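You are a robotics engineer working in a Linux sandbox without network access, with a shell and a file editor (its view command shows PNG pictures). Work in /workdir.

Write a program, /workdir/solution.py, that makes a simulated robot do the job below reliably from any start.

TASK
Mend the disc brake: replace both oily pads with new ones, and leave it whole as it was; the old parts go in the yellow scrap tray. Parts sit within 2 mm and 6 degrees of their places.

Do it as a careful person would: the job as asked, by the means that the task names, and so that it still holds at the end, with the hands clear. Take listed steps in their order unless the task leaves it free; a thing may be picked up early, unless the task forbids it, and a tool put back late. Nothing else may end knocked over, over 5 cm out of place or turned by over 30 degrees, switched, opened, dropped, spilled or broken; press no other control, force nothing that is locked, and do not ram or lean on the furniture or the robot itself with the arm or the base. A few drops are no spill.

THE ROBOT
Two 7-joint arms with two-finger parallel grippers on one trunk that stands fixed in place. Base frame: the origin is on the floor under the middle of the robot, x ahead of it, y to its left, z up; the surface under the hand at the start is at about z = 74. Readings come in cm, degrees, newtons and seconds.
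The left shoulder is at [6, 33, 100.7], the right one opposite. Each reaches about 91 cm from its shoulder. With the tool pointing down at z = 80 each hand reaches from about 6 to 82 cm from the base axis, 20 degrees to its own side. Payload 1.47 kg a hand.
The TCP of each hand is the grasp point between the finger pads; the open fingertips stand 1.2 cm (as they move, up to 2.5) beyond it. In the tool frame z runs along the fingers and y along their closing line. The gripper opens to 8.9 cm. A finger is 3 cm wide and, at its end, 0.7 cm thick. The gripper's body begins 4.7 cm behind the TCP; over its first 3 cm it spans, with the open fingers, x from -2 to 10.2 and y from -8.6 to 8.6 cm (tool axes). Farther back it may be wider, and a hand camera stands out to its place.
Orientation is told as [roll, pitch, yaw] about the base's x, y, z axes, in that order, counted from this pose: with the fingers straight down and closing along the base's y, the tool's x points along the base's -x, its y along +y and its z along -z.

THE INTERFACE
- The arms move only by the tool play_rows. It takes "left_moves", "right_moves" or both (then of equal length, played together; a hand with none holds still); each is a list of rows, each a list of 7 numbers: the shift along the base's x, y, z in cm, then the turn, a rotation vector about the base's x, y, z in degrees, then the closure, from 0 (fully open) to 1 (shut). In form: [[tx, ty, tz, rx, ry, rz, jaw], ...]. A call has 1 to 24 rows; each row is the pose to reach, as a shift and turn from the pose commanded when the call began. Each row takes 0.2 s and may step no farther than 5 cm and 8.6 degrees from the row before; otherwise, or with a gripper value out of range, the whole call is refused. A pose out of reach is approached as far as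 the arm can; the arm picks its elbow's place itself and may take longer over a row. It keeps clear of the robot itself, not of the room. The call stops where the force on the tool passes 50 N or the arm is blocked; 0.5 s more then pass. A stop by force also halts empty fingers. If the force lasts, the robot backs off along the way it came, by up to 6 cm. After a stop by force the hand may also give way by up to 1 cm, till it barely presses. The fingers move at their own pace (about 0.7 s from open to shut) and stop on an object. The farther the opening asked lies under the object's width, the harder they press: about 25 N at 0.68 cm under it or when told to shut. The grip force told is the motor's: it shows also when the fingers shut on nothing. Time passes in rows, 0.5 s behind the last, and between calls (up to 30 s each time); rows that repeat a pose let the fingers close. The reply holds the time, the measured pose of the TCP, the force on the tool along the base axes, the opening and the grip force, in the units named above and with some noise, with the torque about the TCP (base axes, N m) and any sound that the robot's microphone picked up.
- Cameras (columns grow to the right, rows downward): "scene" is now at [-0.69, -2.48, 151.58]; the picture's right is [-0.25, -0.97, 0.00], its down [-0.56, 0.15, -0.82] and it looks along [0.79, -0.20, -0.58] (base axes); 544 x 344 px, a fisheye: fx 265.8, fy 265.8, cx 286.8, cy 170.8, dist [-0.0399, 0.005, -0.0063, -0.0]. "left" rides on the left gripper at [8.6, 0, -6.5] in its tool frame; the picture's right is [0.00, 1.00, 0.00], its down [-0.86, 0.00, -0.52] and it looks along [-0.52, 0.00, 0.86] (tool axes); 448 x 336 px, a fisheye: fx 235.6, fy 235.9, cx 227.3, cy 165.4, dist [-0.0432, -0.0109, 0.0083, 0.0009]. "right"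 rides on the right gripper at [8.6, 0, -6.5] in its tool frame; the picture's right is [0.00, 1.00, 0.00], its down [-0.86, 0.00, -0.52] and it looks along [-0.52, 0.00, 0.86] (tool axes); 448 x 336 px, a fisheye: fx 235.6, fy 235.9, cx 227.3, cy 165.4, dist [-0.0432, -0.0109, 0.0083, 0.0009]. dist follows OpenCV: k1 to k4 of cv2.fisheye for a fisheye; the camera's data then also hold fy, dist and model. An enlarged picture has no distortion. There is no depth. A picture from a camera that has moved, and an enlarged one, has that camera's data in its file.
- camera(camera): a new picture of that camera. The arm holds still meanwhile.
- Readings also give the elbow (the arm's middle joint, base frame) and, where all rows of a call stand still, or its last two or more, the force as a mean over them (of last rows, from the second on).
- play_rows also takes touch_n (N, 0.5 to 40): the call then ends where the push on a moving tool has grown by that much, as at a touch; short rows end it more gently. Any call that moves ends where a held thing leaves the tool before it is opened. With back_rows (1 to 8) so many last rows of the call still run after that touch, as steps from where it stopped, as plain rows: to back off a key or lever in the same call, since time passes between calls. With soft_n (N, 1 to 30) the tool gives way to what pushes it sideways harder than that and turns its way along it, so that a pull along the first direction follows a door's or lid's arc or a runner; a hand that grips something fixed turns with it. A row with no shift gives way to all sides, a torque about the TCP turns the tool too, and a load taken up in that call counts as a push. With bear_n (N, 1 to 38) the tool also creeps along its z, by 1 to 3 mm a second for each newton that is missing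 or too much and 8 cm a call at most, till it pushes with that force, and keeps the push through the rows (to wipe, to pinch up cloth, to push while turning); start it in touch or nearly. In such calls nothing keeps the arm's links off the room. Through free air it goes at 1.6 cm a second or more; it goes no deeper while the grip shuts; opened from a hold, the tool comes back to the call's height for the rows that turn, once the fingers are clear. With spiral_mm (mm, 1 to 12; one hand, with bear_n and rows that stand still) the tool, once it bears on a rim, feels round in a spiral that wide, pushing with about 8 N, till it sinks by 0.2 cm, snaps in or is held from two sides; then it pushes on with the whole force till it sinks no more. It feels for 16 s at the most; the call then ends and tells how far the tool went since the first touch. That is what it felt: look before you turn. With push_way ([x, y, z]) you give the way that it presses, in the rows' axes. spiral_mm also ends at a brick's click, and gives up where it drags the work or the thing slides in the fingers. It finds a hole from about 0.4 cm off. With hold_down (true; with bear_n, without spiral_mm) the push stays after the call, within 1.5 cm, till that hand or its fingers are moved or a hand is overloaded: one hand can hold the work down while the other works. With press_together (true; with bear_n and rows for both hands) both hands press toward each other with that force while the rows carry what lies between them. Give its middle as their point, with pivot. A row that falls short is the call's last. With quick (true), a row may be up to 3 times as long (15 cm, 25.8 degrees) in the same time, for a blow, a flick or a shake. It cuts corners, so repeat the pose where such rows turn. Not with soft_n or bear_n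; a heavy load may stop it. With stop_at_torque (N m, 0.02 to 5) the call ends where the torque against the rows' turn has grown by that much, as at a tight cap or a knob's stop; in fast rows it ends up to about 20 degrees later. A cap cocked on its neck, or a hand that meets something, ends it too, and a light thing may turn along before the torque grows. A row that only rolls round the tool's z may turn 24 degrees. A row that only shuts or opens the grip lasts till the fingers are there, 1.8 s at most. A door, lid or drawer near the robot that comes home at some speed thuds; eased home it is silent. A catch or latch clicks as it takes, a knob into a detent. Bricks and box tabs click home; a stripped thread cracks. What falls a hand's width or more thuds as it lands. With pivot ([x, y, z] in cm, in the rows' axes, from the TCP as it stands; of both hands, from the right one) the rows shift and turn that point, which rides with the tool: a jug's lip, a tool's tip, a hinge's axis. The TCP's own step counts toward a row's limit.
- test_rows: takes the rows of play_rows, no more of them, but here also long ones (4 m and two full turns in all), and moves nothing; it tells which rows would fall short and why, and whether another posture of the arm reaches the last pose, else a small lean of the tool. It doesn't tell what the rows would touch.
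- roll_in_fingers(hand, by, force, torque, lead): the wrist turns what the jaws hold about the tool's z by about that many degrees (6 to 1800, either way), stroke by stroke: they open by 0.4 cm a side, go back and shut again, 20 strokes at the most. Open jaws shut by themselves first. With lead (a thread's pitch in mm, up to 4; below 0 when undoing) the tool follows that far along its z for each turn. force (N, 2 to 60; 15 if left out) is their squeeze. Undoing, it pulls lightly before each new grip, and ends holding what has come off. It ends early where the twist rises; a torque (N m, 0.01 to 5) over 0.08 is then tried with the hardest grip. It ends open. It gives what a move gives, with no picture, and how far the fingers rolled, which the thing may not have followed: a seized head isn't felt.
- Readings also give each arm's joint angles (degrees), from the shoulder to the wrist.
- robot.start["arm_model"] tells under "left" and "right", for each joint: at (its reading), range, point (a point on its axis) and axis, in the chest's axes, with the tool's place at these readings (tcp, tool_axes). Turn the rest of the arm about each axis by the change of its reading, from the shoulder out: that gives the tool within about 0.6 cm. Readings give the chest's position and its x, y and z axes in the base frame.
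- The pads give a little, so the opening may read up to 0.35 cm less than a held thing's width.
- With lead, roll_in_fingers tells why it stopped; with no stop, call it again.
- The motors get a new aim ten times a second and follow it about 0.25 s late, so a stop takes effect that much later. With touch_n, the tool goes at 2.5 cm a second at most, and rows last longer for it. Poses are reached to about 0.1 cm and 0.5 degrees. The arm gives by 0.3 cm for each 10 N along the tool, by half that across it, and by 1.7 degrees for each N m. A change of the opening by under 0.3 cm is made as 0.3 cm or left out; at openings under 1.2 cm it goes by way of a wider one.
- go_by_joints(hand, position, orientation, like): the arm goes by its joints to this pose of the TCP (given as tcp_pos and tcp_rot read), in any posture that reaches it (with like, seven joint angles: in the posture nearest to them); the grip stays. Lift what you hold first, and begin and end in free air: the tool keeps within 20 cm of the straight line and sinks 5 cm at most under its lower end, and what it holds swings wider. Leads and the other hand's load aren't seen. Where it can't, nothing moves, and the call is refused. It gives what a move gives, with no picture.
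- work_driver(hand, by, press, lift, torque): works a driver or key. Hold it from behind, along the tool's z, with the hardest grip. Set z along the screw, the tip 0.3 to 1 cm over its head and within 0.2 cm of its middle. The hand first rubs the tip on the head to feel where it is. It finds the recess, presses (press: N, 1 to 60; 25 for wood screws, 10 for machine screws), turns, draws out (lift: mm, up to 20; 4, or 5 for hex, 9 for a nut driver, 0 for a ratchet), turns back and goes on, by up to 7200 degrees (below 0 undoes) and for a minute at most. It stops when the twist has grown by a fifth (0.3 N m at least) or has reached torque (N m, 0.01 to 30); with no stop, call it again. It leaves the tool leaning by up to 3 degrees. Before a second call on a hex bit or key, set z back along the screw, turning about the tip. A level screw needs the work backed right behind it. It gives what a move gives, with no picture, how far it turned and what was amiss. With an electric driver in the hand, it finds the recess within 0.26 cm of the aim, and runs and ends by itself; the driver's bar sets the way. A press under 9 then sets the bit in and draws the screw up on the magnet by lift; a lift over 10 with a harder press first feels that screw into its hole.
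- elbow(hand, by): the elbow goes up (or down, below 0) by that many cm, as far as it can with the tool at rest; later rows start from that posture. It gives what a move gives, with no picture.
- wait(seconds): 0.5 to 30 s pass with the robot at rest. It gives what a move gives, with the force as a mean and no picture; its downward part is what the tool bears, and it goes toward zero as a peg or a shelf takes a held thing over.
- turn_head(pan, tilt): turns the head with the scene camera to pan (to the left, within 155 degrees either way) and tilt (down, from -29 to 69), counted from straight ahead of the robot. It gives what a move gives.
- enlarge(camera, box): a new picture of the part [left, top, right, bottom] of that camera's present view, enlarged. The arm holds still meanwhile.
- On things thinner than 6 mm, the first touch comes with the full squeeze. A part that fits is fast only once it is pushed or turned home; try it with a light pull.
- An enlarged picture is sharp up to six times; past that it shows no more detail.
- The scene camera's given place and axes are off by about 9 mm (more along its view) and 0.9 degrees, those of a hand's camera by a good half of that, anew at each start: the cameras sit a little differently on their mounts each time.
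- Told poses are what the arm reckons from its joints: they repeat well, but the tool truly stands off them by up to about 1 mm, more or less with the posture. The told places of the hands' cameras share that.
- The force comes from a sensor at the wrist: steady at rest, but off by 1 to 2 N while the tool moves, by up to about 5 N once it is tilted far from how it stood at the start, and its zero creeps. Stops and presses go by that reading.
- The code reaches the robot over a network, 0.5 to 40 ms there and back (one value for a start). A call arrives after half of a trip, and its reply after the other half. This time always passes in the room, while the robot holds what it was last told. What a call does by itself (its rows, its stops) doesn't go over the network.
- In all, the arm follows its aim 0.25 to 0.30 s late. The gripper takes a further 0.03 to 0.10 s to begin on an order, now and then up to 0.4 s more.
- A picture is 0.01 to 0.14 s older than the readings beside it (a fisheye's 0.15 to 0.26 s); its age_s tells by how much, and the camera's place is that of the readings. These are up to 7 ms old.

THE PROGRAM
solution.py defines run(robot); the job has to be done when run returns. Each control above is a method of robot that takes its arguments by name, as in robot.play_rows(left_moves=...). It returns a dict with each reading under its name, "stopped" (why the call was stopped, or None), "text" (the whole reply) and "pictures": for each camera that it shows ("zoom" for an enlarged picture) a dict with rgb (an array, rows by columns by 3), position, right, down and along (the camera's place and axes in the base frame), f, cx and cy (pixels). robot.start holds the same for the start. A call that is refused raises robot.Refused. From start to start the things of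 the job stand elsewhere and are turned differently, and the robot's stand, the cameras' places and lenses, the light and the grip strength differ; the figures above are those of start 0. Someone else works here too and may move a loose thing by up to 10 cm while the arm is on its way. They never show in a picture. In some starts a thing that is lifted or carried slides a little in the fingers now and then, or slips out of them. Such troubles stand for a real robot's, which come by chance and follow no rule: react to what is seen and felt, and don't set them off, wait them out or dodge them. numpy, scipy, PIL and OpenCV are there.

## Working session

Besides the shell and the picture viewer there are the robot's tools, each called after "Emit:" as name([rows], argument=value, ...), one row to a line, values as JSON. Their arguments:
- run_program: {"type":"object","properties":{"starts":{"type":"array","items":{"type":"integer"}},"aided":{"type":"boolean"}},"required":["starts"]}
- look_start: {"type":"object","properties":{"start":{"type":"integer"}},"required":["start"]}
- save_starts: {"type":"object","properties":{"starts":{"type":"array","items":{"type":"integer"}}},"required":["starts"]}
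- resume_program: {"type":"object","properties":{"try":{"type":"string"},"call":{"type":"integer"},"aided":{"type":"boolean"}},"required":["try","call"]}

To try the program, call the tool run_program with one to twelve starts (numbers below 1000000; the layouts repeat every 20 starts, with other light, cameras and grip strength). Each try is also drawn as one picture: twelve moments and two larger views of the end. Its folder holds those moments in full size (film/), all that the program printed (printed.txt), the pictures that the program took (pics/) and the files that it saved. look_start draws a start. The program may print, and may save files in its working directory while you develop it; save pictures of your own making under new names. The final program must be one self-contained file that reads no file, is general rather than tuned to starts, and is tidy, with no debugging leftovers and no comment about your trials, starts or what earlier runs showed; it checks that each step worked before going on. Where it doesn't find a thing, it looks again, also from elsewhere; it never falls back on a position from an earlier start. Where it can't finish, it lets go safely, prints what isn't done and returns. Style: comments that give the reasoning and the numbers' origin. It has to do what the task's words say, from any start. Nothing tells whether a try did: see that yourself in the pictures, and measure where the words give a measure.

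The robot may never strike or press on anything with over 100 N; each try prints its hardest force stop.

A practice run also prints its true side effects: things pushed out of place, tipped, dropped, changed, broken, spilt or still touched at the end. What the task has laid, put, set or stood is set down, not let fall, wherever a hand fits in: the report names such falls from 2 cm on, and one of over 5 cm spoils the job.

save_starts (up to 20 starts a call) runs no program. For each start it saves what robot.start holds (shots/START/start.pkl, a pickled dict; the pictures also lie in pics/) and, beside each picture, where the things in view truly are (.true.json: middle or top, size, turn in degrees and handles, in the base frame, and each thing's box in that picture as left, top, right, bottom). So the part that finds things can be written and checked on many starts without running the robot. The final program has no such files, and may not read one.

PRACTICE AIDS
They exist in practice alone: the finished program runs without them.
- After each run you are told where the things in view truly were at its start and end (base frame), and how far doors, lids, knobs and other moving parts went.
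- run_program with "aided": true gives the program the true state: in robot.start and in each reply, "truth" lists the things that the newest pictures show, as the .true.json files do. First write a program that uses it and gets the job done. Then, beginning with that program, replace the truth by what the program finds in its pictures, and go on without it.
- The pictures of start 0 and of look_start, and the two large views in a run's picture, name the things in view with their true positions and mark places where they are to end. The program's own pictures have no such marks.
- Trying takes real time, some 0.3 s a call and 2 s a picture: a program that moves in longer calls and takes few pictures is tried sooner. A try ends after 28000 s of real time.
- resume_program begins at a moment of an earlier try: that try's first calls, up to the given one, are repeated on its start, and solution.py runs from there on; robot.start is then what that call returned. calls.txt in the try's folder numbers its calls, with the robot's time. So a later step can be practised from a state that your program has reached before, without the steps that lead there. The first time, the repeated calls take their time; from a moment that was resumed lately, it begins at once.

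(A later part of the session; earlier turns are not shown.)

```bash
cd /workdir; cat src/p_job.py
```

```text
TABLE = 74.0            # given by the task; the stand's true height is measured from there on
# Everything below is told in the stand's frame: origin in the middle of the plate's top,
# Z up, Y the way the pin is pushed in. Sides -1 and +1 name the two pads by their Y.
SEAT_Y, SEAT_Z = 0.455, 6.395                # a seated pad's hole
SLOT_Y = 0.43, 0.36, 0.5                     # where to try the pad's way down, the likeliest first
LUG_FACE = 1.6                               # the outer faces of the two lugs that carry the pin
CLEAR = 15.5                                 # a TCP this high carries a pad 2 cm over the seated ones
PAD_OPENING = 5.2                            # 0.5 cm of air on either side of a pad's head
# Camera places for the left hand, with its yaw and pitch: from above and all round, near and far.
CALIBRATION_VIEWS = (((0, -5.5, 31), 90, 5), ((-9, -3, 23), 15, 0), ((9, -3, 23), 165, 0),
                     ((5.5, -3, 23), 90, 22), ((-5.5, -3, 23), 90, 22), ((0, -16, 20), 90, -15))


def seat(side, x=0.0, y=SEAT_Y, lift=0.0):
    """A pad in its seat, with the fins outward and the lining towards the disc."""
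    return upright(x, side * y, SEAT_Z + lift, 90 - side * 90)


def pad_grasp(camera_side, offset):
    """The tool in the pad's frame: from above, across the head, shifted by offset along the pad's Y."""
    return Pose([0, offset, PAD_TOP + 0.1], pointing(-90 * camera_side))


class Job:
    def __init__(self, robot):
        self.robot = robot
        self.pad_arm, self.pin_arm = self.arms = Arm(robot, "left"), Arm(robot, "right")
        self.far = 1                 # which way the stand's X leads away from the robot
        self.tray = None
        self.occupied = {-1, 1}      # the seats that hold a pad
        self.scrapped = 0

    # ------------------------------------------------------------------ finding the way about

    def park(self, arm, ahead=40.0, middle=0.0, height=104.0):
        arm.travel(Pose([ahead, middle + 38 * arm.side, height], pointing(45 * arm.side)))

    def scan_table(self):
        """Rough places of the stand and the tray, from the head's camera."""
        for pan, tilt in ((0, 55), (25, 50), (-25, 50), (0, 40)):
            self.robot.turn_head(pan=pan, tilt=tilt)
            rows, columns, _ = self.robot.start["pictures"]["scene"]["rgb"].shape
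            box = [(columns - rows) // 2 + 2, 2, (columns + rows) // 2 - 2, rows - 2]
            view = View(self.robot.enlarge(camera="scene", box=box)["pictures"]["zoom"])
            place, clearness = likeliest_stand(view, TABLE + 2)
            if clearness > 0.45:
                stand = PLATE.search(view, Pose(place), 2.4, 45)[1]
                return stand, TRAY.search(view, Pose(likeliest_tray(view, stand) + Z), 2.4, 90)[1]
        raise Trouble("the brake is nowhere to be seen")

    def calibrate(self, arm, rough):
        """Learns where that hand's camera truly sits, and with it where the stand is."""
        views = []
        for eye, yaw, pitch in CALIBRATION_VIEWS:
            try:
                arm.travel(arm.with_eye_at(rough.at + np.multiply(eye, [1, arm.side, 1]), pointing(yaw * arm.side, pitch)))
            except Trouble:
                note('view skipped', eye)  #dev
                continue             # at the rim of the arm's reach; the other views will do
            if not views:            # the head's camera may be off by 5 cm
                rough = PLATE.search(arm.look(rough.at, 22), rough, 11, 12)[1]
            views.append(arm.look(rough.at, 11))
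        arm.stand, arm.mount, agreement = calibrate(views, rough)
        note('calibrated', arm.name, arm.stand.at, arm.mount, agreement)  #dev
        check_stand(arm)  #dev
        if len(views) < 4 or agreement < 0.4:
            raise Trouble("the stand could not be measured")

    def survey(self):
        for arm in self.arms:
            self.park(arm)
        rough, tray = self.scan_table()
        tray = rough.inverse() * tray
        for arm in self.arms[::-1]:
            self.park(self.arms[arm.side > 0], rough.at[0] - 10, rough.at[1])
            self.calibrate(arm, rough)
            rough = arm.stand
        self.tray = rough * tray
        # The plate is square: the pin's gold head tells which way the brake faces.
        arm = self.arms[0]
        arm.travel(arm.with_eye_at(rough.at + [0, -2, 24], pointing(90)))
        view = arm.look(rough([0, 0, PIN_HEIGHT]), 6)
        gold = [find_head(view, rough * upright(0, 0, 0, yaw)) for yaw in (0, 90, 180, 270)]
        quarter = np.argmax([clearness * (abs(y - PIN_HOME) < 0.6) for y, clearness in gold])
        note('gold', np.round(gold, 2).tolist())  #dev
        if gold[quarter][1] < 0.5:
            raise Trouble("the pad pin is not where it belongs")
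        for arm in self.arms:
            arm.stand = arm.stand * upright(0, 0, 0, 90 * quarter)
        if arm.stand.axes[1, 1] < 0:
            self.pin_arm, self.pad_arm = self.arms
            self.far = -1

    def sight(self, arm, slab, near):
        """Measures the stand or the tray from where the hand is; if it has been moved, seeks it from higher up."""
        found = slab.fit(arm.look(near.at, 10.5), near)
        if found:
            return found
        home = arm.pose
        for aside in (0, -8, 8):
            arm.rise(near.at[2] + 25)
            arm.move(Pose(np.r_[(near.at + aside * X - home.axes @ arm.eye.at)[:2], near.at[2] + 25], home.axes))
            found = slab.fit(arm.look(near.at, 25), near, reach=12, twist=42)
            if found:
                arm.move(arm.pose.shifted((found.at - near.at)))
                return slab.fit(arm.look(found.at, 10.5), found) or found
        raise Trouble(f"the {slab.name} is nowhere to be seen")

    def over(self, arm, point, axes):
        """Brings the camera over the point, near enough to plumb that a slab's four edges all show clean."""
        arm.rise(arm.stand.at[2] + CLEAR)
        goal = Pose(np.r_[(point + 4 * axes[:, 0] - axes @ arm.eye.at)[:2], arm.stand.at[2] + CLEAR], axes)
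        arm.move(goal) if arm.load and np.linalg.norm(rotvec(axes @ arm.pose.axes.T)) < 50 else arm.travel(goal)

    def sight_stand(self, arm, axes=None):
        if axes is not None:
            self.over(arm, arm.stand.at, axes)
        arm.stand = self.sight(arm, PLATE, arm.stand)
        check_stand(arm)  #dev

    # ------------------------------------------------------------------ the pin

    def pin_axes(self, roll):
        """Leaning back by 25 degrees keeps the fingers off the pads; roll turns the jaws about the pin."""
        return turn(Y, roll * self.far) @ pointing(-90, 25)

    def sight_head(self, arm):
        """How far the pin's head stands out from home."""
        self.sight_stand(arm)
        y, clearness = find_head(arm.look(arm.stand([0, -3, PIN_HEIGHT]), 4), arm.stand)
        note('head out %.2f %.2f' % (PIN_HOME - y, clearness))  #dev
        if clearness < 0.5:
            raise Trouble("the pin's head is not on the axis of its holes")
        return PIN_HOME - y

    def hold_stand(self):
        """The stand is loose and slides at 5 N, far less than the pin takes: shut fingers press its plate down.

        They take the corner on the robot's side and lean towards the robot, out of the other hand's way."""
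        arm = self.pad_arm
        axes = turn(Y, -30 * self.far) @ pointing(90 - 45 * self.far)
        corner = np.array([1.35, 0, 2.4])                # of the fingertips, the lowest one at this lean
        arm.jaws(0)
        arm.travel(arm.stand * placed(axes, corner, [-5 * self.far, 4.5, 12]))
        arm.move(arm.stand * placed(axes, corner, [-4.6 * self.far, 3.5, 0.5]), step=2.5)
        zero = arm.force
        arm.shift(np.zeros(3), bear_n=30, hold_down=True, push_way=unit(arm.stand.axes @ HOLD_WAY).tolist())
        note('hold', arm.force - zero, arm.stand.local(arm.pose(corner)))  #dev
        if (arm.force - zero)[2] < 12:
            raise Trouble("the stand could not be held down")

    def draw_pin(self):
        arm = self.pin_arm
        self.sight_stand(self.pad_arm)
        arm.stand = arm.stand if np.linalg.norm(arm.stand.at - self.pad_arm.stand.at) < 0.8 else self.pad_arm.stand
        self.hold_stand()
        arm.jaws(2.4)
        # Near the caliper there is room only for level jaws, which meet the corners of the hexagon.
        # So they just start the pin; 1 cm out they can roll by 30 degrees and take it by its flats.
        level, rolled = self.pin_axes(0), self.pin_axes(30)
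        shallow, deep = np.array([0.95, 0, 1.95]), np.array([0.7, 0, 1.65])      # the head between the fingers
        arm.travel(arm.stand * placed(level, shallow, [0, -3.5, 15]))
        arm.move(arm.stand * placed(level, shallow, [0, -3.5, 10]))
        for _ in range(4):
            out = self.sight_head(arm)
            if out > 0.9:
                break
            grasp = arm.stand * placed(level, shallow, [0, PIN_HOME - out - 0.05, PIN_HEIGHT])
            arm.move(grasp.nudged([0, 0, -1.5, 0, 0, 0]), within=0.1)
            arm.move(grasp, step=0.8, within=0.1)
            if arm.grip(0.8, 1.3):
                arm.shift((out - 1.5) * arm.stand.axes[:, 1], step=0.4)     # 0.4 of it is the arm's give
                note('pulled', arm.force, arm.width)  #dev
            arm.jaws(2.4)
            arm.move(arm.pose.nudged([0, 0, -1.5, 0, 0, 0]))
        else:
            raise Trouble("the pin would not come out")
        head = [0, PIN_HOME - out, PIN_HEIGHT]
        grasp = arm.stand * placed(rolled, deep, head)
        arm.move(grasp.nudged([0, 0, -1.5, 0, 0, 0]), within=0.1)
        arm.move(grasp, step=0.8, within=0.06)
        if not arm.grip(0.8, 1.3):
            raise Trouble("the pin could not be gripped")
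        self.pin = arm.pose.inverse() * arm.stand * Pose(head)
        arm.shift((out - 4.7) * arm.stand.axes[:, 1], step=0.6)
        note('drawn', arm.force, arm.width)  #dev
        arm.move(arm.pose.shifted(arm.stand.axes @ [0, -2, 2]))
        self.pad_arm.move(self.pad_arm.pose.shifted(2 * Z))
        self.pad_arm.move(self.pad_arm.pose.shifted(arm.stand.axes @ [-self.far, 3, 12]))
        arm.move(arm.stand * placed(level, deep, [-8 * self.far, -32, 7]))

    def aim_pin(self):
        """Lines the held pin up with its holes, the tip 0.8 cm before the lug, by both hands' cameras.

        Each camera measures the pin against the plate in its own view, so its errors of place drop out."""
        arm, helper = self.pin_arm, self.pad_arm
        aim = Pose([0, -LUG_FACE - 0.8 - PIN_TIP, PIN_HEIGHT])
        for _ in range(5):
            views = []
            for each in (arm, helper):
                self.sight_stand(each)
                views.append(each.look(each.stand(aim([0, 2.5, 0])), 3))
                views[-1].camera = each.stand.inverse() * views[-1].camera
            tool = arm.stand.inverse() * arm.pose
            pin, agreement = find_pin(views, tool * self.pin, tool.axes[:, 1])
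            miss, slant = pin([0, PIN_TIP, 0]) - aim([0, PIN_TIP, 0]), np.degrees(np.cross(pin.axes[:, 1], Y))
            note('pin miss', miss, 'slant', slant, agreement); check_pin(arm, pin)  #dev
            if agreement < 0.35:
                continue
            self.pin = tool.inverse() * Pose(pin.at, turn(-slant))
            if np.linalg.norm(miss[::2]) < 0.15 and np.linalg.norm(slant) < 1.5:
                return
            arm.move(arm.stand * aim * self.pin.inverse(), within=0.04)
        raise Trouble("the pin could not be lined up with its holes")

    def start_pin(self):
        """Slides the pin through the near lug and both pads, up to where it begins to bind."""
        arm, helper = self.pin_arm, self.pad_arm
        self.sight_stand(helper)
        arm.stand = arm.stand if np.linalg.norm(arm.stand.at - helper.stand.at) < 0.8 else helper.stand
        helper.jaws(0)
        helper.travel(helper.stand * helper.with_eye_at([-11.7 * self.far, -5.5, 25], pointing(90 - 30 * self.far)))
        arm.move(arm.stand * Pose([0, -12, PIN_HEIGHT + 3]) * self.pin.inverse())
        arm.move(arm.stand * Pose([0, -LUG_FACE - 0.9 - PIN_TIP, PIN_HEIGHT]) * self.pin.inverse(), within=0.05)
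        for off in ((0, 0), (0, 0), (0, 0.1), (0, -0.1), (0.1, 0), (-0.1, 0)):
            self.aim_pin()
            before = arm.pose
            # It runs free up to the first pad's hole and takes up to 5 N from there on.
            # That much can slide the stand, so the depth is told from a fresh look at it.
            for tip, limit in ((-0.5, 3), (0.55, 5.5)):
                goal = arm.stand * Pose([off[0], tip - PIN_TIP, PIN_HEIGHT + off[1]]) * self.pin.inverse()
                if arm.creep(arm.stand.axes[:, 1], goal.at, limit) > 0.3:
                    break
            self.sight_stand(arm)
            reached = arm.stand.local((arm.pose * self.pin)([0, PIN_TIP, 0]))[1]
            note('tip reached %.2f' % reached, arm.force)  #dev
            if reached > -0.15:
                break
            arm.move(before, step=0.5)
        else:
            raise Trouble("the pin would not go through its holes")
        arm.jaws(2.2)
        arm.move(arm.pose.nudged([0, 0, -3, 0, 0, 0]))
        helper.move(helper.pose.shifted(helper.stand.axes @ [-2, 25, 5]))

    def press_pin(self):
        """Squeezes the pin home between the fingers, one on its head and one on the caliper's far wall.

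        So the force stays within the hand, and the loose stand is not pushed about."""
        arm = self.pin_arm
        axes = pointing(90 - 90 * self.far)
        arm.rise(arm.stand.at[2] + CLEAR)
        arm.jaws(8.2)
        arm.travel(arm.stand * Pose([0, -0.8, CLEAR], axes))
        for attempt in range(4):
            out = self.sight_head(arm)
            if out < 0.15 and attempt:
                return
            if out > 2.5:
                break
            span_now = 4.95 + out                        # from the head's end to the far wall at Y = 2.2
            arm.move(arm.stand * Pose([0, 2.2 - span_now / 2, 10.5], axes), within=0.1)
            arm.move(arm.stand * Pose([0, 2.2 - span_now / 2, 6.55], axes), step=1.5, within=0.1)
            arm.jaws(span_now + 0.3)
            arm.closure = 1.0
            arm.shift(0.35 * out * arm.stand.axes[:, 1], step=0.25)
            arm.shift(np.zeros(3))
            note('squeezed', arm.width, arm.force)  #dev
            arm.jaws(min(arm.width + 1.8, FULL_OPENING))
            arm.rise(arm.stand.at[2] + CLEAR)
            arm.jaws(8.2)
        raise Trouble("the pin would not go home")

    # ------------------------------------------------------------------ the pads

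    def sight_held_pad(self, guess):
        """The pad's pose in the tool's frame; it swings easily about the jaws' axis, and may slide."""
        arm = self.pad_arm
        view = arm.look(arm.pose(guess([0, 0, -0.6])), 3.6)
        head = guess([0, 0, 1.3])
        poses = [arm.pose * Pose(head, turn(Y, swing)) * Pose(-head) * guess for swing in span(15, 3)]
        shifts = grid(span(0.6, 0.1), span(0.2, 0.05), span(0.8, 0.1) + 0.3) @ arm.pose.axes.T
        pad, agreement = fit_pad([view], search_pad([view], poses, shifts, 0.08)[0][1], [0.3, 0.3, 0.3, 5, 0.5, 0.5])
        held = arm.pose.inverse() * pad
        note('held', held([0, 0, PAD_FOOT]), rotvec(guess.axes.T @ held.axes), '%.2f' % agreement); check_pad(arm, pad)  #dev
        if agreement < 0.45:
            raise Trouble("the pad in the hand can't be made out")
        return held

    def sight_seat(self, side):
        """Whether a pad sits in that seat. Only its head stands clear of the caliper and the other pad."""
        arm = self.pad_arm
        pose = arm.stand * seat(side)
        view = arm.look(pose([0, 0, 1]), 3.5)
        rough = search_pad([view], [pose], grid(*[span(0.2, 0.04)] * 3), 0.05, above=1.5)[0][1]
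        pad, agreement = fit_pad([view], rough, [0.1, 0.1, 0.1, 3, 2, 2], above=1.5)
        off = pose.inverse() * pad
        note('seat', side, off.at, rotvec(off.axes), '%.2f' % agreement)  #dev
        return agreement > 0.45 and np.linalg.norm(off([0, 0, PAD_TOP]) - PAD_TOP * Z) < 0.4

    def take_pad(self, pad, grasp):
        """Grips the pad across its head and lifts it straight up; gives its pose in the tool's frame."""
        arm = self.pad_arm
        goal = pad * grasp
        arm.move(goal.nudged([0, 0, -3.5, 0, 0, 0]), within=0.15)
        arm.move(goal, step=1.5, within=0.1)
        if not arm.grip(PAD_WIDTH - 0.35, PAD_WIDTH + 0.2):
            arm.jaws(PAD_OPENING)
            arm.move(goal.nudged([0, 0, -3.5, 0, 0, 0]))
            return None
        arm.move(arm.pose.shifted(3.2 * Z), step=1.0)
        return grasp.inverse()

    def sight_tray(self):
        """Measures the tray; gives the area that dark parts cover in either half of it, in square cm."""
        arm = self.pad_arm
        self.over(arm, self.tray.at, arm.stand.axes @ pointing(90))
        self.tray = self.sight(arm, TRAY, Pose(np.r_[self.tray.at[:2], arm.stand.at[2] + 0.95], self.tray.axes))
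        if self.tray.axes[:, 1] @ arm.stand.axes[:, 1] < 0:
            self.tray = self.tray * upright(0, 0, 0, 180)
        floor = grid(span(3.6, 0.1), span(4.9, 0.1), [-1.4])
        blue = arm.look(self.tray.at, 7.5).read("blue", self.tray(floor))
        dark = blue > 0.55 * np.nanpercentile(blue, 20)
        note('tray', self.tray.at, [0.01 * dark[floor[:, 1] * half > 0].sum() for half in (-1, 1)])  #dev
        return [0.01 * dark[floor[:, 1] * half > 0].sum() for half in (-1, 1)]

    def lay_in_tray(self, held):
        """Sets the pad's foot on the tray's floor at 45 degrees and lets it tip over; it can't be laid flatter."""
        arm = self.pad_arm
        covered = self.sight_tray()
        foot = np.array([0, -4.5 if covered[0] < covered[1] + 3 else 0.1, -1.6])
        leaning = pointing(90, 45)
        arm.move(self.tray * placed(leaning, held([0, 0, PAD_FOOT]), foot + [0, 0, 2]))
        held = self.sight_held_pad(held)
        arm.move(self.tray * placed(leaning, held([0, 0, PAD_FOOT]), foot + [0, 0, 0.5]), within=0.15)
        arm.creep(-Z, arm.pose.at - 0.6 * Z, limit=2, step=0.3)
        arm.jaws(PAD_WIDTH + 0.6)
        arm.move(arm.pose.shifted(9 * Z))
        arm.jaws(PAD_OPENING)
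        return sum(self.sight_tray()) > sum(covered) + 4

    def scrap_old_pad(self, side):
        arm = self.pad_arm
        arm.jaws(PAD_OPENING)
        for _ in range(3):
            self.sight_stand(arm, arm.stand.axes @ pointing(90))
            if not self.sight_seat(side):
                raise Trouble("an old pad is not in its seat")
            # The two heads are equally wide, so beside the other pad the fingers take this one with their edge.
            held = self.take_pad(arm.stand * seat(side), pad_grasp(-side, 1.0 if -side in self.occupied else 0.0))
            if held:
                break
        else:
            raise Trouble("an old pad could not be gripped")
        self.occupied.remove(side)
        if not self.lay_in_tray(held):
            raise Trouble("an old pad did not come to lie in the tray")

    def find_new_pad(self):
        """The standing pad that is nearest to the brake, so that the hand's camera later has room over the brake."""
        arm = self.pad_arm
        axes = arm.stand.axes @ pointing(90)
        for x, y in ((0, 14), (0, -14), (-10 * self.far, 0), (-8 * self.far, 24)):
            centre = arm.stand * Pose([x, y, 0])
            arm.rise(arm.stand.at[2] + CLEAR)
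            arm.travel(arm.with_eye_at(centre([0, -6, 27]), axes))
            view = arm.look(centre.at, 17)
            wood = np.nanmedian(view.read("warm", arm.stand(ring(8.6)), 2))
            spots = [spot for spot in find_spots(view, centre, 14) if (abs(view.read("warm", spot + ring(3.2) - Z, 2) - wood) < 0.25).mean() > 0.7]
            note('spots', [arm.stand.local(spot).round(1).tolist() for spot in spots])  #dev
            for spot in sorted(spots, key=lambda spot: np.linalg.norm(spot - arm.stand.at)):
                arm.move(Pose(spot + 13 * Z, axes))
                pad, agreement = find_standing_pad(arm.look(spot + 1.5 * Z, 4.8), spot, arm.stand)
                note('new pad', arm.stand.local(pad.at), '%.2f' % agreement); check_pad(arm, pad)  #dev
                if agreement > 0.55:
                    return pad
        raise Trouble("no new pad is to be seen")

    def insert_pad(self, side, held):
        arm = self.pad_arm

        def tool(**place):
            return arm.stand * seat(side, **place) * held.inverse()

        x, y = 0.0, SLOT_Y[0]
        for attempt in range(1, 9):
            self.sight_stand(arm, tool().axes)
            held = self.sight_held_pad(held)
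            # The foot comes down between the lugs near the middle, where it has 0.3 cm to spare
            # on either side, and only then moves out to pass between the disc and the piston.
            arm.move(tool(y=0.25, lift=5.8))
            held = self.sight_held_pad(held)
            arm.move(tool(y=0.25, lift=4.0), within=0.15)
            arm.move(tool(y=0.25, lift=3.2), step=0.5, within=0.15)
            torque, force = arm.torque, arm.force
            lift = arm.creep(-Z, tool(x=x, y=y, lift=-0.3).at, limit=4.5) - 0.3
            note('pad stopped at %.2f' % lift, arm.force - force, arm.torque - torque)  #dev
            if lift < 0.3:
                break
            push, torque = (arm.force - force) @ arm.stand.axes, (arm.torque - torque) @ arm.stand.axes
            if lift > 1.87:
                # On the caliper's top: the slot is only 0.1 cm wider than the pad. The torque tells which corner rests.
                x -= 0.06 * np.sign(-held([0, 0, PAD_FOOT])[2] * push[0] - torque[1])
            else:
                y = SLOT_Y[attempt % 3]
            arm.shift(3 * Z, step=1)
        else:
            raise Trouble("a new pad would not go into its slot")
        arm.jaws(PAD_OPENING)
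        self.sight_stand(arm, arm.stand.axes @ pointing(90))
        return self.sight_seat(side)

    def fit_new_pad(self):
        arm = self.pad_arm
        for _ in range(3):
            pad = self.find_new_pad()
            fins = 1 if pad.axes[:, 1] @ arm.stand.axes[:, 1] > 0 else -1
            side = -fins if fins in self.occupied else fins
            held = self.take_pad(pad, pad_grasp(-fins, 1.0 if self.occupied else 0.0))
            if held:
                break
        else:
            raise Trouble("a new pad could not be gripped")
        if not self.insert_pad(side, held):
            raise Trouble("a new pad is not in its seat")
        self.occupied.add(side)

    def retire(self):
        for arm in self.arms:
            arm.shift(max(0, TABLE + 18 - arm.pose.at[2]) * Z, step=2.5)


HOLD_WAY = np.array([-0.1, 0.25, -1])


def run(robot):
    job = Job(robot)
    steps = [("find the brake", job.survey),
             ("draw the pin", job.draw_pin),
             ("scrap the first old pad", lambda: job.scrap_old_pad(-1)),
             ("scrap the second old pad", lambda: job.scrap_old_pad(1)),
             ("fit the first new pad", job.fit_new_pad),
             ("fit the second new pad", job.fit_new_pad),
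             ("put the pin back", job.start_pin),
             ("press the pin home", job.press_pin)]
    try:
        while steps:
            note('==', steps[0][0])  #dev
            steps[0][1]()
            steps.pop(0)
    except (Trouble, robot.Refused) as why:
        note(traceback.format_exc())  #dev
        print(f"Stopped because {why}. Not done: {'; '.join(name for name, _ in steps)}.")
    job.retire()
```

```bash
cd /workdir; cat src/m_arm.py; cat src/a_geom.py
```

```text
class Trouble(Exception):
    """A step could not be done."""


class Dropped(Trouble):
    """What a hand held has left it."""


FULL_OPENING = 8.9
DOWN = np.diag([-1.0, 1.0, -1.0])            # the tool's axes at roll, pitch and yaw 0


def pointing(yaw, pitch=0):
    """Tool axes: fingers down and then tipped by pitch, which lifts the camera; at yaw 90 the camera is on the -Y side."""
    return turn(Z, yaw) @ turn(Y, pitch) @ DOWN


def placed(axes, point, at):
    """The tool pose with these axes that brings a point of the tool to at."""
    return Pose(at - axes @ point, axes)


class Arm:
    def __init__(self, robot, name):
        self.robot, self.name, self.reading = robot, name, robot.start
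        self.side = 1 if name == "left" else -1
        self.lens = robot.start["pictures"][name]
        self.eye = self.pose.inverse() * View(self.lens).told
        self.mount = np.zeros(6)         # the camera's offset from its told place, once calibrated
        self.stand = None                # the brake's stand as this arm's camera saw it last
        self.closure = 0.0
        self.load = 0.0                  # the width of what it holds

    @property
    def pose(self):
        angles = self.reading[self.name + "_tcp_rot"]
        return Pose(self.reading[self.name + "_tcp_pos"], Rotation.from_euler("xyz", angles, degrees=True).as_matrix() @ DOWN)

    @property
    def width(self):
        return self.reading[self.name + "_width"]

    @property
    def force(self):
        return np.array(self.reading[self.name + "_force"])

    @property
    def torque(self):
        """In N cm."""
        return 100 * np.array(self.reading[self.name + "_ft_torque"])

    def call(self, control, **arguments):
        reply = getattr(self.robot, control)(**arguments)
        self.reading = {**self.reading, **reply}
        if self.load and self.width < 0.6 * self.load:
            self.load = 0.0
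            raise Dropped(f"the {self.name} hand lost what it held")
        return reply

    def shift(self, by, spin=(0, 0, 0), step=3.5, **options):
        """One straight move; a last row repeats its end so that the arm is at rest afterwards."""
        change = np.r_[by, spin]
        count = min(23, 1 + int(max(np.linalg.norm(by) / step, np.linalg.norm(spin) / 8)))
        rows = [[*(change * min(1, (k + 1) / count)).tolist(), self.closure] for k in range(count + 1)]
        stopped = self.call("play_rows", **{self.name + "_moves": rows}, **options)["stopped"]
        if stopped and not options and "left the tool" not in stopped:
            raise Trouble(f"the {self.name} hand ran into something ({stopped})")

    def move(self, goal, step=3.5, within=0.3):
        """A straight move through free air, repeated until it is that near."""
        for _ in range(3):
            self.shift(goal.at - self.pose.at, rotvec(goal.axes @ self.pose.axes.T), step)
            miss = np.linalg.norm(goal.at - self.pose.at)
            if miss < within:
                break
        if miss > 0.5:
            raise Trouble(f"the {self.name} hand can't reach {goal.at.round(1)}")

    def rise(self, height):
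        """Straight up to at least that height of the TCP."""
        if self.pose.at[2] < height - 0.3:
            self.move(self.pose.shifted((height - self.pose.at[2]) * Z), step=2.5)

    def creep(self, way, goal, limit, step=0.2):
        """Feels its way to the goal in short steps; gives the distance still to go when the push reached limit.

        The force is read at rest, where it is good to 0.3 N, and a step of 0.2 cm adds at most 7 N.
        The joints stick and slip by 0.05 cm, so a step makes good only half of a sideways miss.
        To what rubs from the side it gives way, by the arm's own give of 0.015 cm per newton."""
        across = np.eye(3) - np.outer(way, way)
        zero = self.force
        for _ in range(4 + int((goal - self.pose.at) @ way / step)):
            push, left = self.force - zero, (goal - self.pose.at) @ way
            note('      creep %.2f' % left, across @ (self.pose.at - goal), push)  #dev
            if left < 0.05 or -push @ way > limit:
                break
            if np.linalg.norm(across @ push) > 1:
                goal = self.pose.at + left * way + 0.03 * across @ push
            self.shift(min(step, left + 0.05) * way + 0.5 * across @ (goal - self.pose.at))
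        return (goal - self.pose.at) @ way

    def jaws(self, opening):
        self.load, self.closure = 0.0, float(1 - opening / FULL_OPENING)
        self.shift(np.zeros(3))

    def grip(self, narrowest, widest):
        """Shuts the fingers; true if they stopped on something of the right width."""
        self.jaws(0)
        note('grip', self.name, self.width, self.force)  #dev
        self.load = self.width if narrowest < self.width < widest else 0.0
        return bool(self.load)

    def posture(self, goal):
        """Joint angles for that pose with the elbow up and the wrist unrolled, far from every joint's limit."""
        model = self.robot.start["arm_model"][self.name]
        goal = Pose(self.robot.start["chest position"], np.transpose(self.robot.start["chest axes"])).inverse() * goal
        ahead, aside, _ = goal.at - model["point"][0]
        natural = np.array([20 - self.side * np.degrees(np.arctan2(aside, ahead)), 20, -25, 100, 0, 70, -60])

        def misses(joints):
            tool = Pose()
            for axis, point, angle in zip(model["axis"], model["point"], joints - model["at"]):
                tool = tool * Pose(point, turn(axis, angle)) * Pose(np.negative(point))
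            tool = tool * Pose(model["tcp"], np.transpose(model["tool_axes"]))
            return np.r_[tool.at - goal.at, 0.3 * rotvec(tool.axes @ goal.axes.T), 0.001 * (joints - natural) * [1, 0, 2, 0, 1, 0, 0.3]]

        low, high = np.transpose(model["range"])
        return least_squares(misses, natural, bounds=(low + 12, high - 12), max_nfev=60).x

    def travel(self, goal):
        """A long move in free air by the joints, which also undoes the drift of posture that rows bring."""
        angles = Rotation.from_matrix(goal.axes @ DOWN).as_euler("xyz", degrees=True)
        try:
            self.call("go_by_joints", hand=self.name, position=goal.at.tolist(), orientation=angles.tolist(), like=self.posture(goal).tolist())
        except self.robot.Refused as why:
            raise Trouble(f"the {self.name} hand can't go to {goal.at.round(1)} ({why})") from None
        self.move(goal)

    def with_eye_at(self, at, axes):
        return placed(axes, self.eye.at, at)

    def look(self, point, radius):
        """An enlarged picture of everything within radius of the point."""
        x, y, depth = (self.pose * self.eye).local(point)
        size = np.array(self.lens["rgb"].shape[1::-1])
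        # in a fisheye picture the distance from the centre goes with the angle off the axis
        middle = [self.lens["cx"], self.lens["cy"]] + self.lens["f"] * unit(np.array([x, y])) * np.arctan2(np.hypot(x, y), depth)
        half = np.clip(self.lens["f"] * np.arctan(radius / np.linalg.norm([x, y, depth])), size[0] / 12, size[1] / 2 - 1)
        middle = np.clip(middle, half, size - half)
        box = [int(edge) for edge in (*(middle - half), *(middle + half))]
        return View(self.call("enlarge", camera=self.name, box=box)["pictures"]["zoom"], self.mount)
import functools

import cv2
import numpy as np
from scipy.ndimage import map_coordinates, maximum_filter
from scipy.optimize import least_squares
from scipy.spatial.transform import Rotation

X, Y, Z = np.eye(3)


def turn(axis, degrees=1.0):
    """Rotation matrix (or a stack of them) for the rotation vector axis * degrees."""
    return Rotation.from_rotvec(np.multiply.outer(degrees, axis), degrees=True).as_matrix()


def rotvec(axes):
    return Rotation.from_matrix(axes).as_rotvec(degrees=True)


def unit(v):
    return v / np.maximum(np.linalg.norm(v, axis=-1, keepdims=True), 1e-9)


def grid(*ranges):
    """Every combination of the given values, one per row."""
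    return np.stack(np.meshgrid(*ranges, indexing="ij"), -1).reshape(-1, len(ranges)).astype(float)


def span(half, step):
    n = round(half / step)
    return np.arange(-n, n + 1) * step


class Pose:
    """A frame: its origin and its axes (as columns), told in the parent frame."""

    def __init__(self, at=(0, 0, 0), axes=np.eye(3)):
        self.at, self.axes = np.array(at, float), np.array(axes, float)

    def __call__(self, points):
        return np.asarray(points, float) @ self.axes.T + self.at

    def __mul__(self, other):
        return Pose(self(other.at), self.axes @ other.axes)

    def inverse(self):
        return Pose(-self.axes.T @ self.at, self.axes.T)

    def local(self, points):
        return (np.asarray(points, float) - self.at) @ self.axes

    def shifted(self, by):
        return Pose(self.at + by, self.axes)

    def nudged(self, six):
        """Shifted by six[:3] and turned by the rotation vector six[3:], both in its own axes."""
        return self * Pose(six[:3], turn(six[3:]))
```

```bash
cd /workdir; cat src/c_view.py src/d_plate.py
```

```text
FAINT_EDGE = 0.02       # change of log brightness per pixel; about three times the grain


class View:
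    """An enlarged (hence undistorted) picture and where it was taken from."""

    def __init__(self, picture, mount=np.zeros(6)):
        self.rgb = picture["rgb"].astype(np.float32)
        self.size = np.array(self.rgb.shape[1::-1])
        self.focal = picture["f"]
        self.centre = np.array([picture["cx"], picture["cy"]])
        u, _, vt = np.linalg.svd(np.column_stack([picture[k] for k in ("right", "down", "along")]))
        self.told = Pose(picture["position"], u @ vt)
        self.camera = self.told.nudged(mount)
        self._layers = {}

    def pixels(self, points, camera=None):
        p = (camera or self.camera).local(points)
        return self.centre + self.focal * p[..., :2] / np.maximum(p[..., 2:], 1.0)

    def inside(self, pixels, margin=2):
        return ((pixels >= margin) & (pixels < self.size - 1 - margin)).all(-1)

    def scale(self, point):
        """Pixels per cm at that point."""
        return self.focal / np.linalg.norm(point - self.camera.at)

    def layer(self, name, blur=1.0):
        """One colour measure of the picture, as rows x columns x channels.

        They are logarithms or ratios, so that a shadow or a dim start does not weaken an edge;
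        the 12 grey levels added keep the grain of the darkest parts from blowing up."""
        key = name, round(blur, 1)
        if key not in self._layers:
            r, g, b = np.log(cv2.GaussianBlur(self.rgb, (0, 0), max(blur, 0.6)) + 12).transpose(2, 0, 1)
            self._layers[key] = np.dstack({
                "warm": [r - b],                              # wood is warm, the plate and steel are not
                "red": [r - g],
                "bright": [(r + g + b) / 3],
                "blue": [b - g],                              # far below zero on the tray and the pin's head
                "wood": [np.exp(r) / 100 - 0.6 * np.exp(b) / 100],   # bright and warm
                "tint": [(r + g + b) / 15, r - b, r - g],     # for edges of shiny steel, with highlights near them
                "any": [(r + g + b) / 3, r - b, r - g],       # for an edge of unknown colours
            }[name])
        return self._layers[key]

    def pick(self, image, points):
        """The image's values where the points show (nearest pixel); NaN outside the picture."""
        px = np.rint(self.pixels(points)).astype(np.int32)
        values = image[np.clip(px[..., 1], 0, self.size[1] - 1), np.clip(px[..., 0], 0, self.size[0] - 1)]
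        values[~self.inside(px, 0)] = np.nan
        return values

    def read(self, name, points, blur=1.0):
        return self.pick(self.layer(name, blur)[..., 0], points)

    def edge_maps(self, slack):
        """For eight directions: how clearly an edge runs that way within slack pixels (-1 to 1)."""
        key = "edges", int(round(slack))
        if key not in self._layers:
            layer = self.layer("any", 1.0 + 0.15 * key[1])
            dy, dx = np.gradient(layer, axis=(0, 1))
            across = [np.tanh(np.linalg.norm(dy * np.cos(a) - dx * np.sin(a), axis=-1) / FAINT_EDGE) for a in np.arange(8) * np.pi / 8]
            maps = np.array([across[k] * (across[k] - across[k - 4]) for k in range(8)], np.float32)
            near = cv2.getStructuringElement(cv2.MORPH_ELLIPSE, (key[1] // 2 * 2 + 1,) * 2)
            maps = [cv2.GaussianBlur(cv2.dilate(m, near), (0, 0), 0.5 + key[1] / 3) for m in maps]
            self._layers[key] = np.pad(maps, ((0, 0), (1, 1), (1, 1)))
        return self._layers[key]

    def edge_score(self, points, along, shifts, slack):
        """For each shift of the model: the mean evidence for its edges, to within slack cm."""
        maps = self.edge_maps(slack * self.scale(points.mean(0) + shifts.mean(0)))
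        middle = points + shifts.mean(0)
        run = self.pixels(middle + 0.02 * along) - self.pixels(middle)
        way = np.rint(np.arctan2(run[:, 1], run[:, 0]) * 8 / np.pi).astype(int) % 8
        p = self.camera.local(points).astype(np.float32) + (shifts @ self.camera.axes).astype(np.float32)[:, None]
        column, row = (np.clip(p[..., k] * np.float32(self.focal) / np.maximum(p[..., 2], 1) + np.float32(self.centre[k] + 1.5),
                               0, self.size[k] + 1).astype(np.int32) for k in (0, 1))
        return maps[way, row, column].mean(1)

    def find_edges(self, name, pixels, normals, reach, signed):
        """Along each normal, the offset (within +-reach pixels) and the strength of the best edge."""
        steps = span(reach + 1, 0.5)
        along = normals[:, ::-1] * [1, -1]
        line = (pixels[:, None, None] + steps[:, None, None] * normals[:, None, None]
                + np.array([-1.5, 0, 1.5])[:, None] * along[:, None, None])
        layer = self.layer(name)
        profile = np.stack([map_coordinates(layer[..., c], [line[..., 1], line[..., 0]], order=1, mode="nearest").mean(2)
                            for c in range(layer.shape[2])], -1)
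        slope = np.gradient(profile, 0.5, axis=1)
        slope = slope[..., 0] if signed else np.linalg.norm(slope, axis=-1)
        # of two edges of like strength the nearer one is the more likely
        k = np.clip((slope * (1 - 0.5 * (steps / (reach + 1)) ** 2)).argmax(1), 1, len(steps) - 2)
        a, b, c = (slope[np.arange(len(k)), k + d] for d in (-1, 0, 1))
        peak = np.clip(0.25 * (a - c) / np.minimum(a - 2 * b + c, -1e-9), -0.5, 0.5)
        return steps[k] + peak, b


def fit_edges(views, model, guess, spread, layer, reaches, faint, signed=False, start=None):
    """Moves a model's edges onto the pictures' edges.

    model(x, i) gives the camera pose, points and outward directions across the edges for view i;
    spread is how far each number may plausibly be from its guess; reaches (cm) narrow round by round.
    Returns the numbers and, per view, which points have an edge within a pixel of them."""
    x = np.array(guess if start is None else start, float)
    for reach in reaches:
        marks = []
        for i, view in enumerate(views):
            camera, points, along, out = model(x, i)
            px = view.pixels(points, camera)
            normal = unit(view.pixels(points + 0.02 * along, camera) - px)[:, ::-1] * [1, -1]
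            if signed:
                normal *= np.sign(((view.pixels(points + 0.02 * out, camera) - px) * normal).sum(1))[:, None]
            reach_px = max(2.0, reach * view.scale(points.mean(0)))
            offset, strength = view.find_edges(layer, px, normal, reach_px, signed)
            weight = view.inside(px, 4) * np.clip(strength / faint - 0.5, 0, 1)
            marks.append((px + offset[:, None] * normal, normal, weight, max(0.5, reach_px / 5)))

        def misses(x):
            return [((view.pixels(*model(x, i)[1::-1]) - m[0]) * m[1]).sum(1) for i, (view, m) in enumerate(zip(views, marks))]

        for _ in range(3):      # reweighted least squares with Cauchy weights
            weights = [m[2] / np.hypot(m[3], miss) for m, miss in zip(marks, misses(x))]
            x = least_squares(lambda x: np.concatenate([w * miss for w, miss in zip(weights, misses(x))] + [(x - guess) / spread]),
                              x, x_scale=spread, max_nfev=3).x
    return x, [(m[2] > 0.3) & (abs(miss) < 1.2) for m, miss in zip(marks, misses(x))]
def upright(x, y, z, yaw):
    return Pose([x, y, z], turn(Z, yaw))


class Slab:
    """A level rectangle that stands out from the wooden board; its frame lies in the middle of its top."""

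    def __init__(self, name, half_x, half_y, corner, wall, coarse, fine):
        self.name, self.wall, self.coarse, self.fine = name, wall, coarse, fine
        rows = []
        for out, half, length in ((X, half_x, half_y), (-X, half_x, half_y), (Y, half_y, half_x), (-Y, half_y, half_x)):
            along = np.cross(Z, out)
            rows += [(half * out + s * along, along, out) for s in np.linspace(corner - length, length - corner, 24)]
        self.points, self.along, self.out = (np.array(column) for column in zip(*rows))

    def walls_shown(self, eye):
        return ((eye - self.points) * self.out).sum(1) > 0.3

    def clean_edges(self, pose, eye):
        """The upper edges whose wall is hidden: a wall in view mirrors the wood and blurs the outline."""
        keep = ~self.walls_shown(pose.local(eye))
        return self.points[keep], self.along[keep], self.out[keep]

    def search(self, view, near, reach, twist):
        """The pose within reach cm and twist degrees of near at which the outline has the most contrast."""
        outline = (self.points - np.outer(self.walls_shown(near.local(view.camera.at)), self.wall * Z))[::2]
        shifts = grid(span(reach, 0.4), span(reach, 0.4), [0])[:, None]
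        best = -1, near
        for yaw in span(twist, 3):
            pose = near * upright(0, 0, 0, yaw)
            outer, inner = (view.read(self.coarse, pose(outline + side * self.out[::2]) + shifts, 0.15 * view.scale(near.at))
                            for side in (0.45, -0.45))
            score = np.nan_to_num(np.clip((outer - inner) / 0.3, -0.5, 1)).mean(1)
            if score.max() > best[0]:
                best = score.max(), pose.shifted(shifts[score.argmax(), 0])
        return best

    def fit(self, view, near, reach=1.2, twist=6):
        """The exact pose at near's height, or None where the picture does not bear it out."""
        score, pose = self.search(view, near, reach, twist)
        points, along, out = self.clean_edges(pose, view.camera.at)

        def model(x, _):
            p = pose * upright(*x)
            return view.camera, p(points), along @ p.axes.T, out @ p.axes.T

        x, (hits,) = fit_edges([view], model, np.zeros(4), np.array([1, 1, 0.02, 5]), self.fine, (0.4, 0.2, 0.08), 0.03, True)
        note(self.name, 'score %.2f' % score, hits.reshape(-1, 24).mean(1).round(2))  #dev
        return pose * upright(*x) if score > 0.6 and hits.mean() > 0.55 else None


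PLATE = Slab("brake stand", 6.0, 6.0, corner=0.6, wall=1.0, coarse="warm", fine="wood")
TRAY = Slab("scrap tray", 4.25, 5.5, corner=1.2, wall=2.0, coarse="blue", fine="blue")


def calibrate(views, near):
    """The plate's pose and the camera's offset on its mount, from several views of the plate."""
    rough = [PLATE.search(view, near, 3.2, 6)[1] for view in views]
    outlines = [PLATE.clean_edges(pose, view.told.at) for view, pose in zip(views, rough)]

    def model(x, i):
        # x: the plate (4), the mount (6), and per view how far the arm stood off its told place (3)
        plate = near * upright(*x[:4])
        points, along, out = outlines[i]
        camera = views[i].told.nudged(x[4:10]).shifted(x[10 + 3 * i:13 + 3 * i])
        return camera, plate(points), along @ plate.axes.T, out @ plate.axes.T

    def off_rough(x):
        return np.concatenate([(view.pixels(*model(x, i)[1::-1]) - view.pixels(rough[i](outlines[i][0]), view.told))[::12].ravel() / 8
                               for i, view in enumerate(views)] + [x / spread])

    spread = np.r_[3, 3, 2, 10, [0.6] * 6, [0.05] * 3 * len(views)]
    x = least_squares(off_rough, np.zeros(len(spread)), loss="soft_l1", x_scale=spread).x
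    x, hits = fit_edges(views, model, np.zeros(len(spread)), spread, "wood", (0.7, 0.3, 0.12, 0.08), 0.03, True, start=x)
    return near * upright(*x[:4]), x[4:10], np.concatenate(hits).mean()


def ring(radius):
    return turn(Z, np.arange(0, 360, 15)) @ (radius * X)


def likeliest_stand(view, height):
    """The best place for a red thing on a cool plate amid warm wood, and how clear it is.

    The leaflet shows red brakes on plates too, but amid paper."""
    cells = grid(np.arange(20, 85), np.arange(-55, 56), [height])
    blur = 0.5 * view.scale(cells.mean(0))
    inner, outer = (np.median(np.nan_to_num(view.read("warm", cells[:, None] + ring(r), blur)), 1) for r in (5.2, 8.6))
    red = np.nan_to_num(view.read("red", cells + 4 * Z, blur))
    score = np.minimum(outer - inner, red)
    return cells[score.argmax()], score.max()


def likeliest_tray(view, stand):
    cells = stand(grid(span(35, 1), span(35, 1), [0]))
    yellow = np.nan_to_num(-view.read("blue", cells, 2 * view.scale(stand.at)))
    return cells[yellow.argmax()]
```

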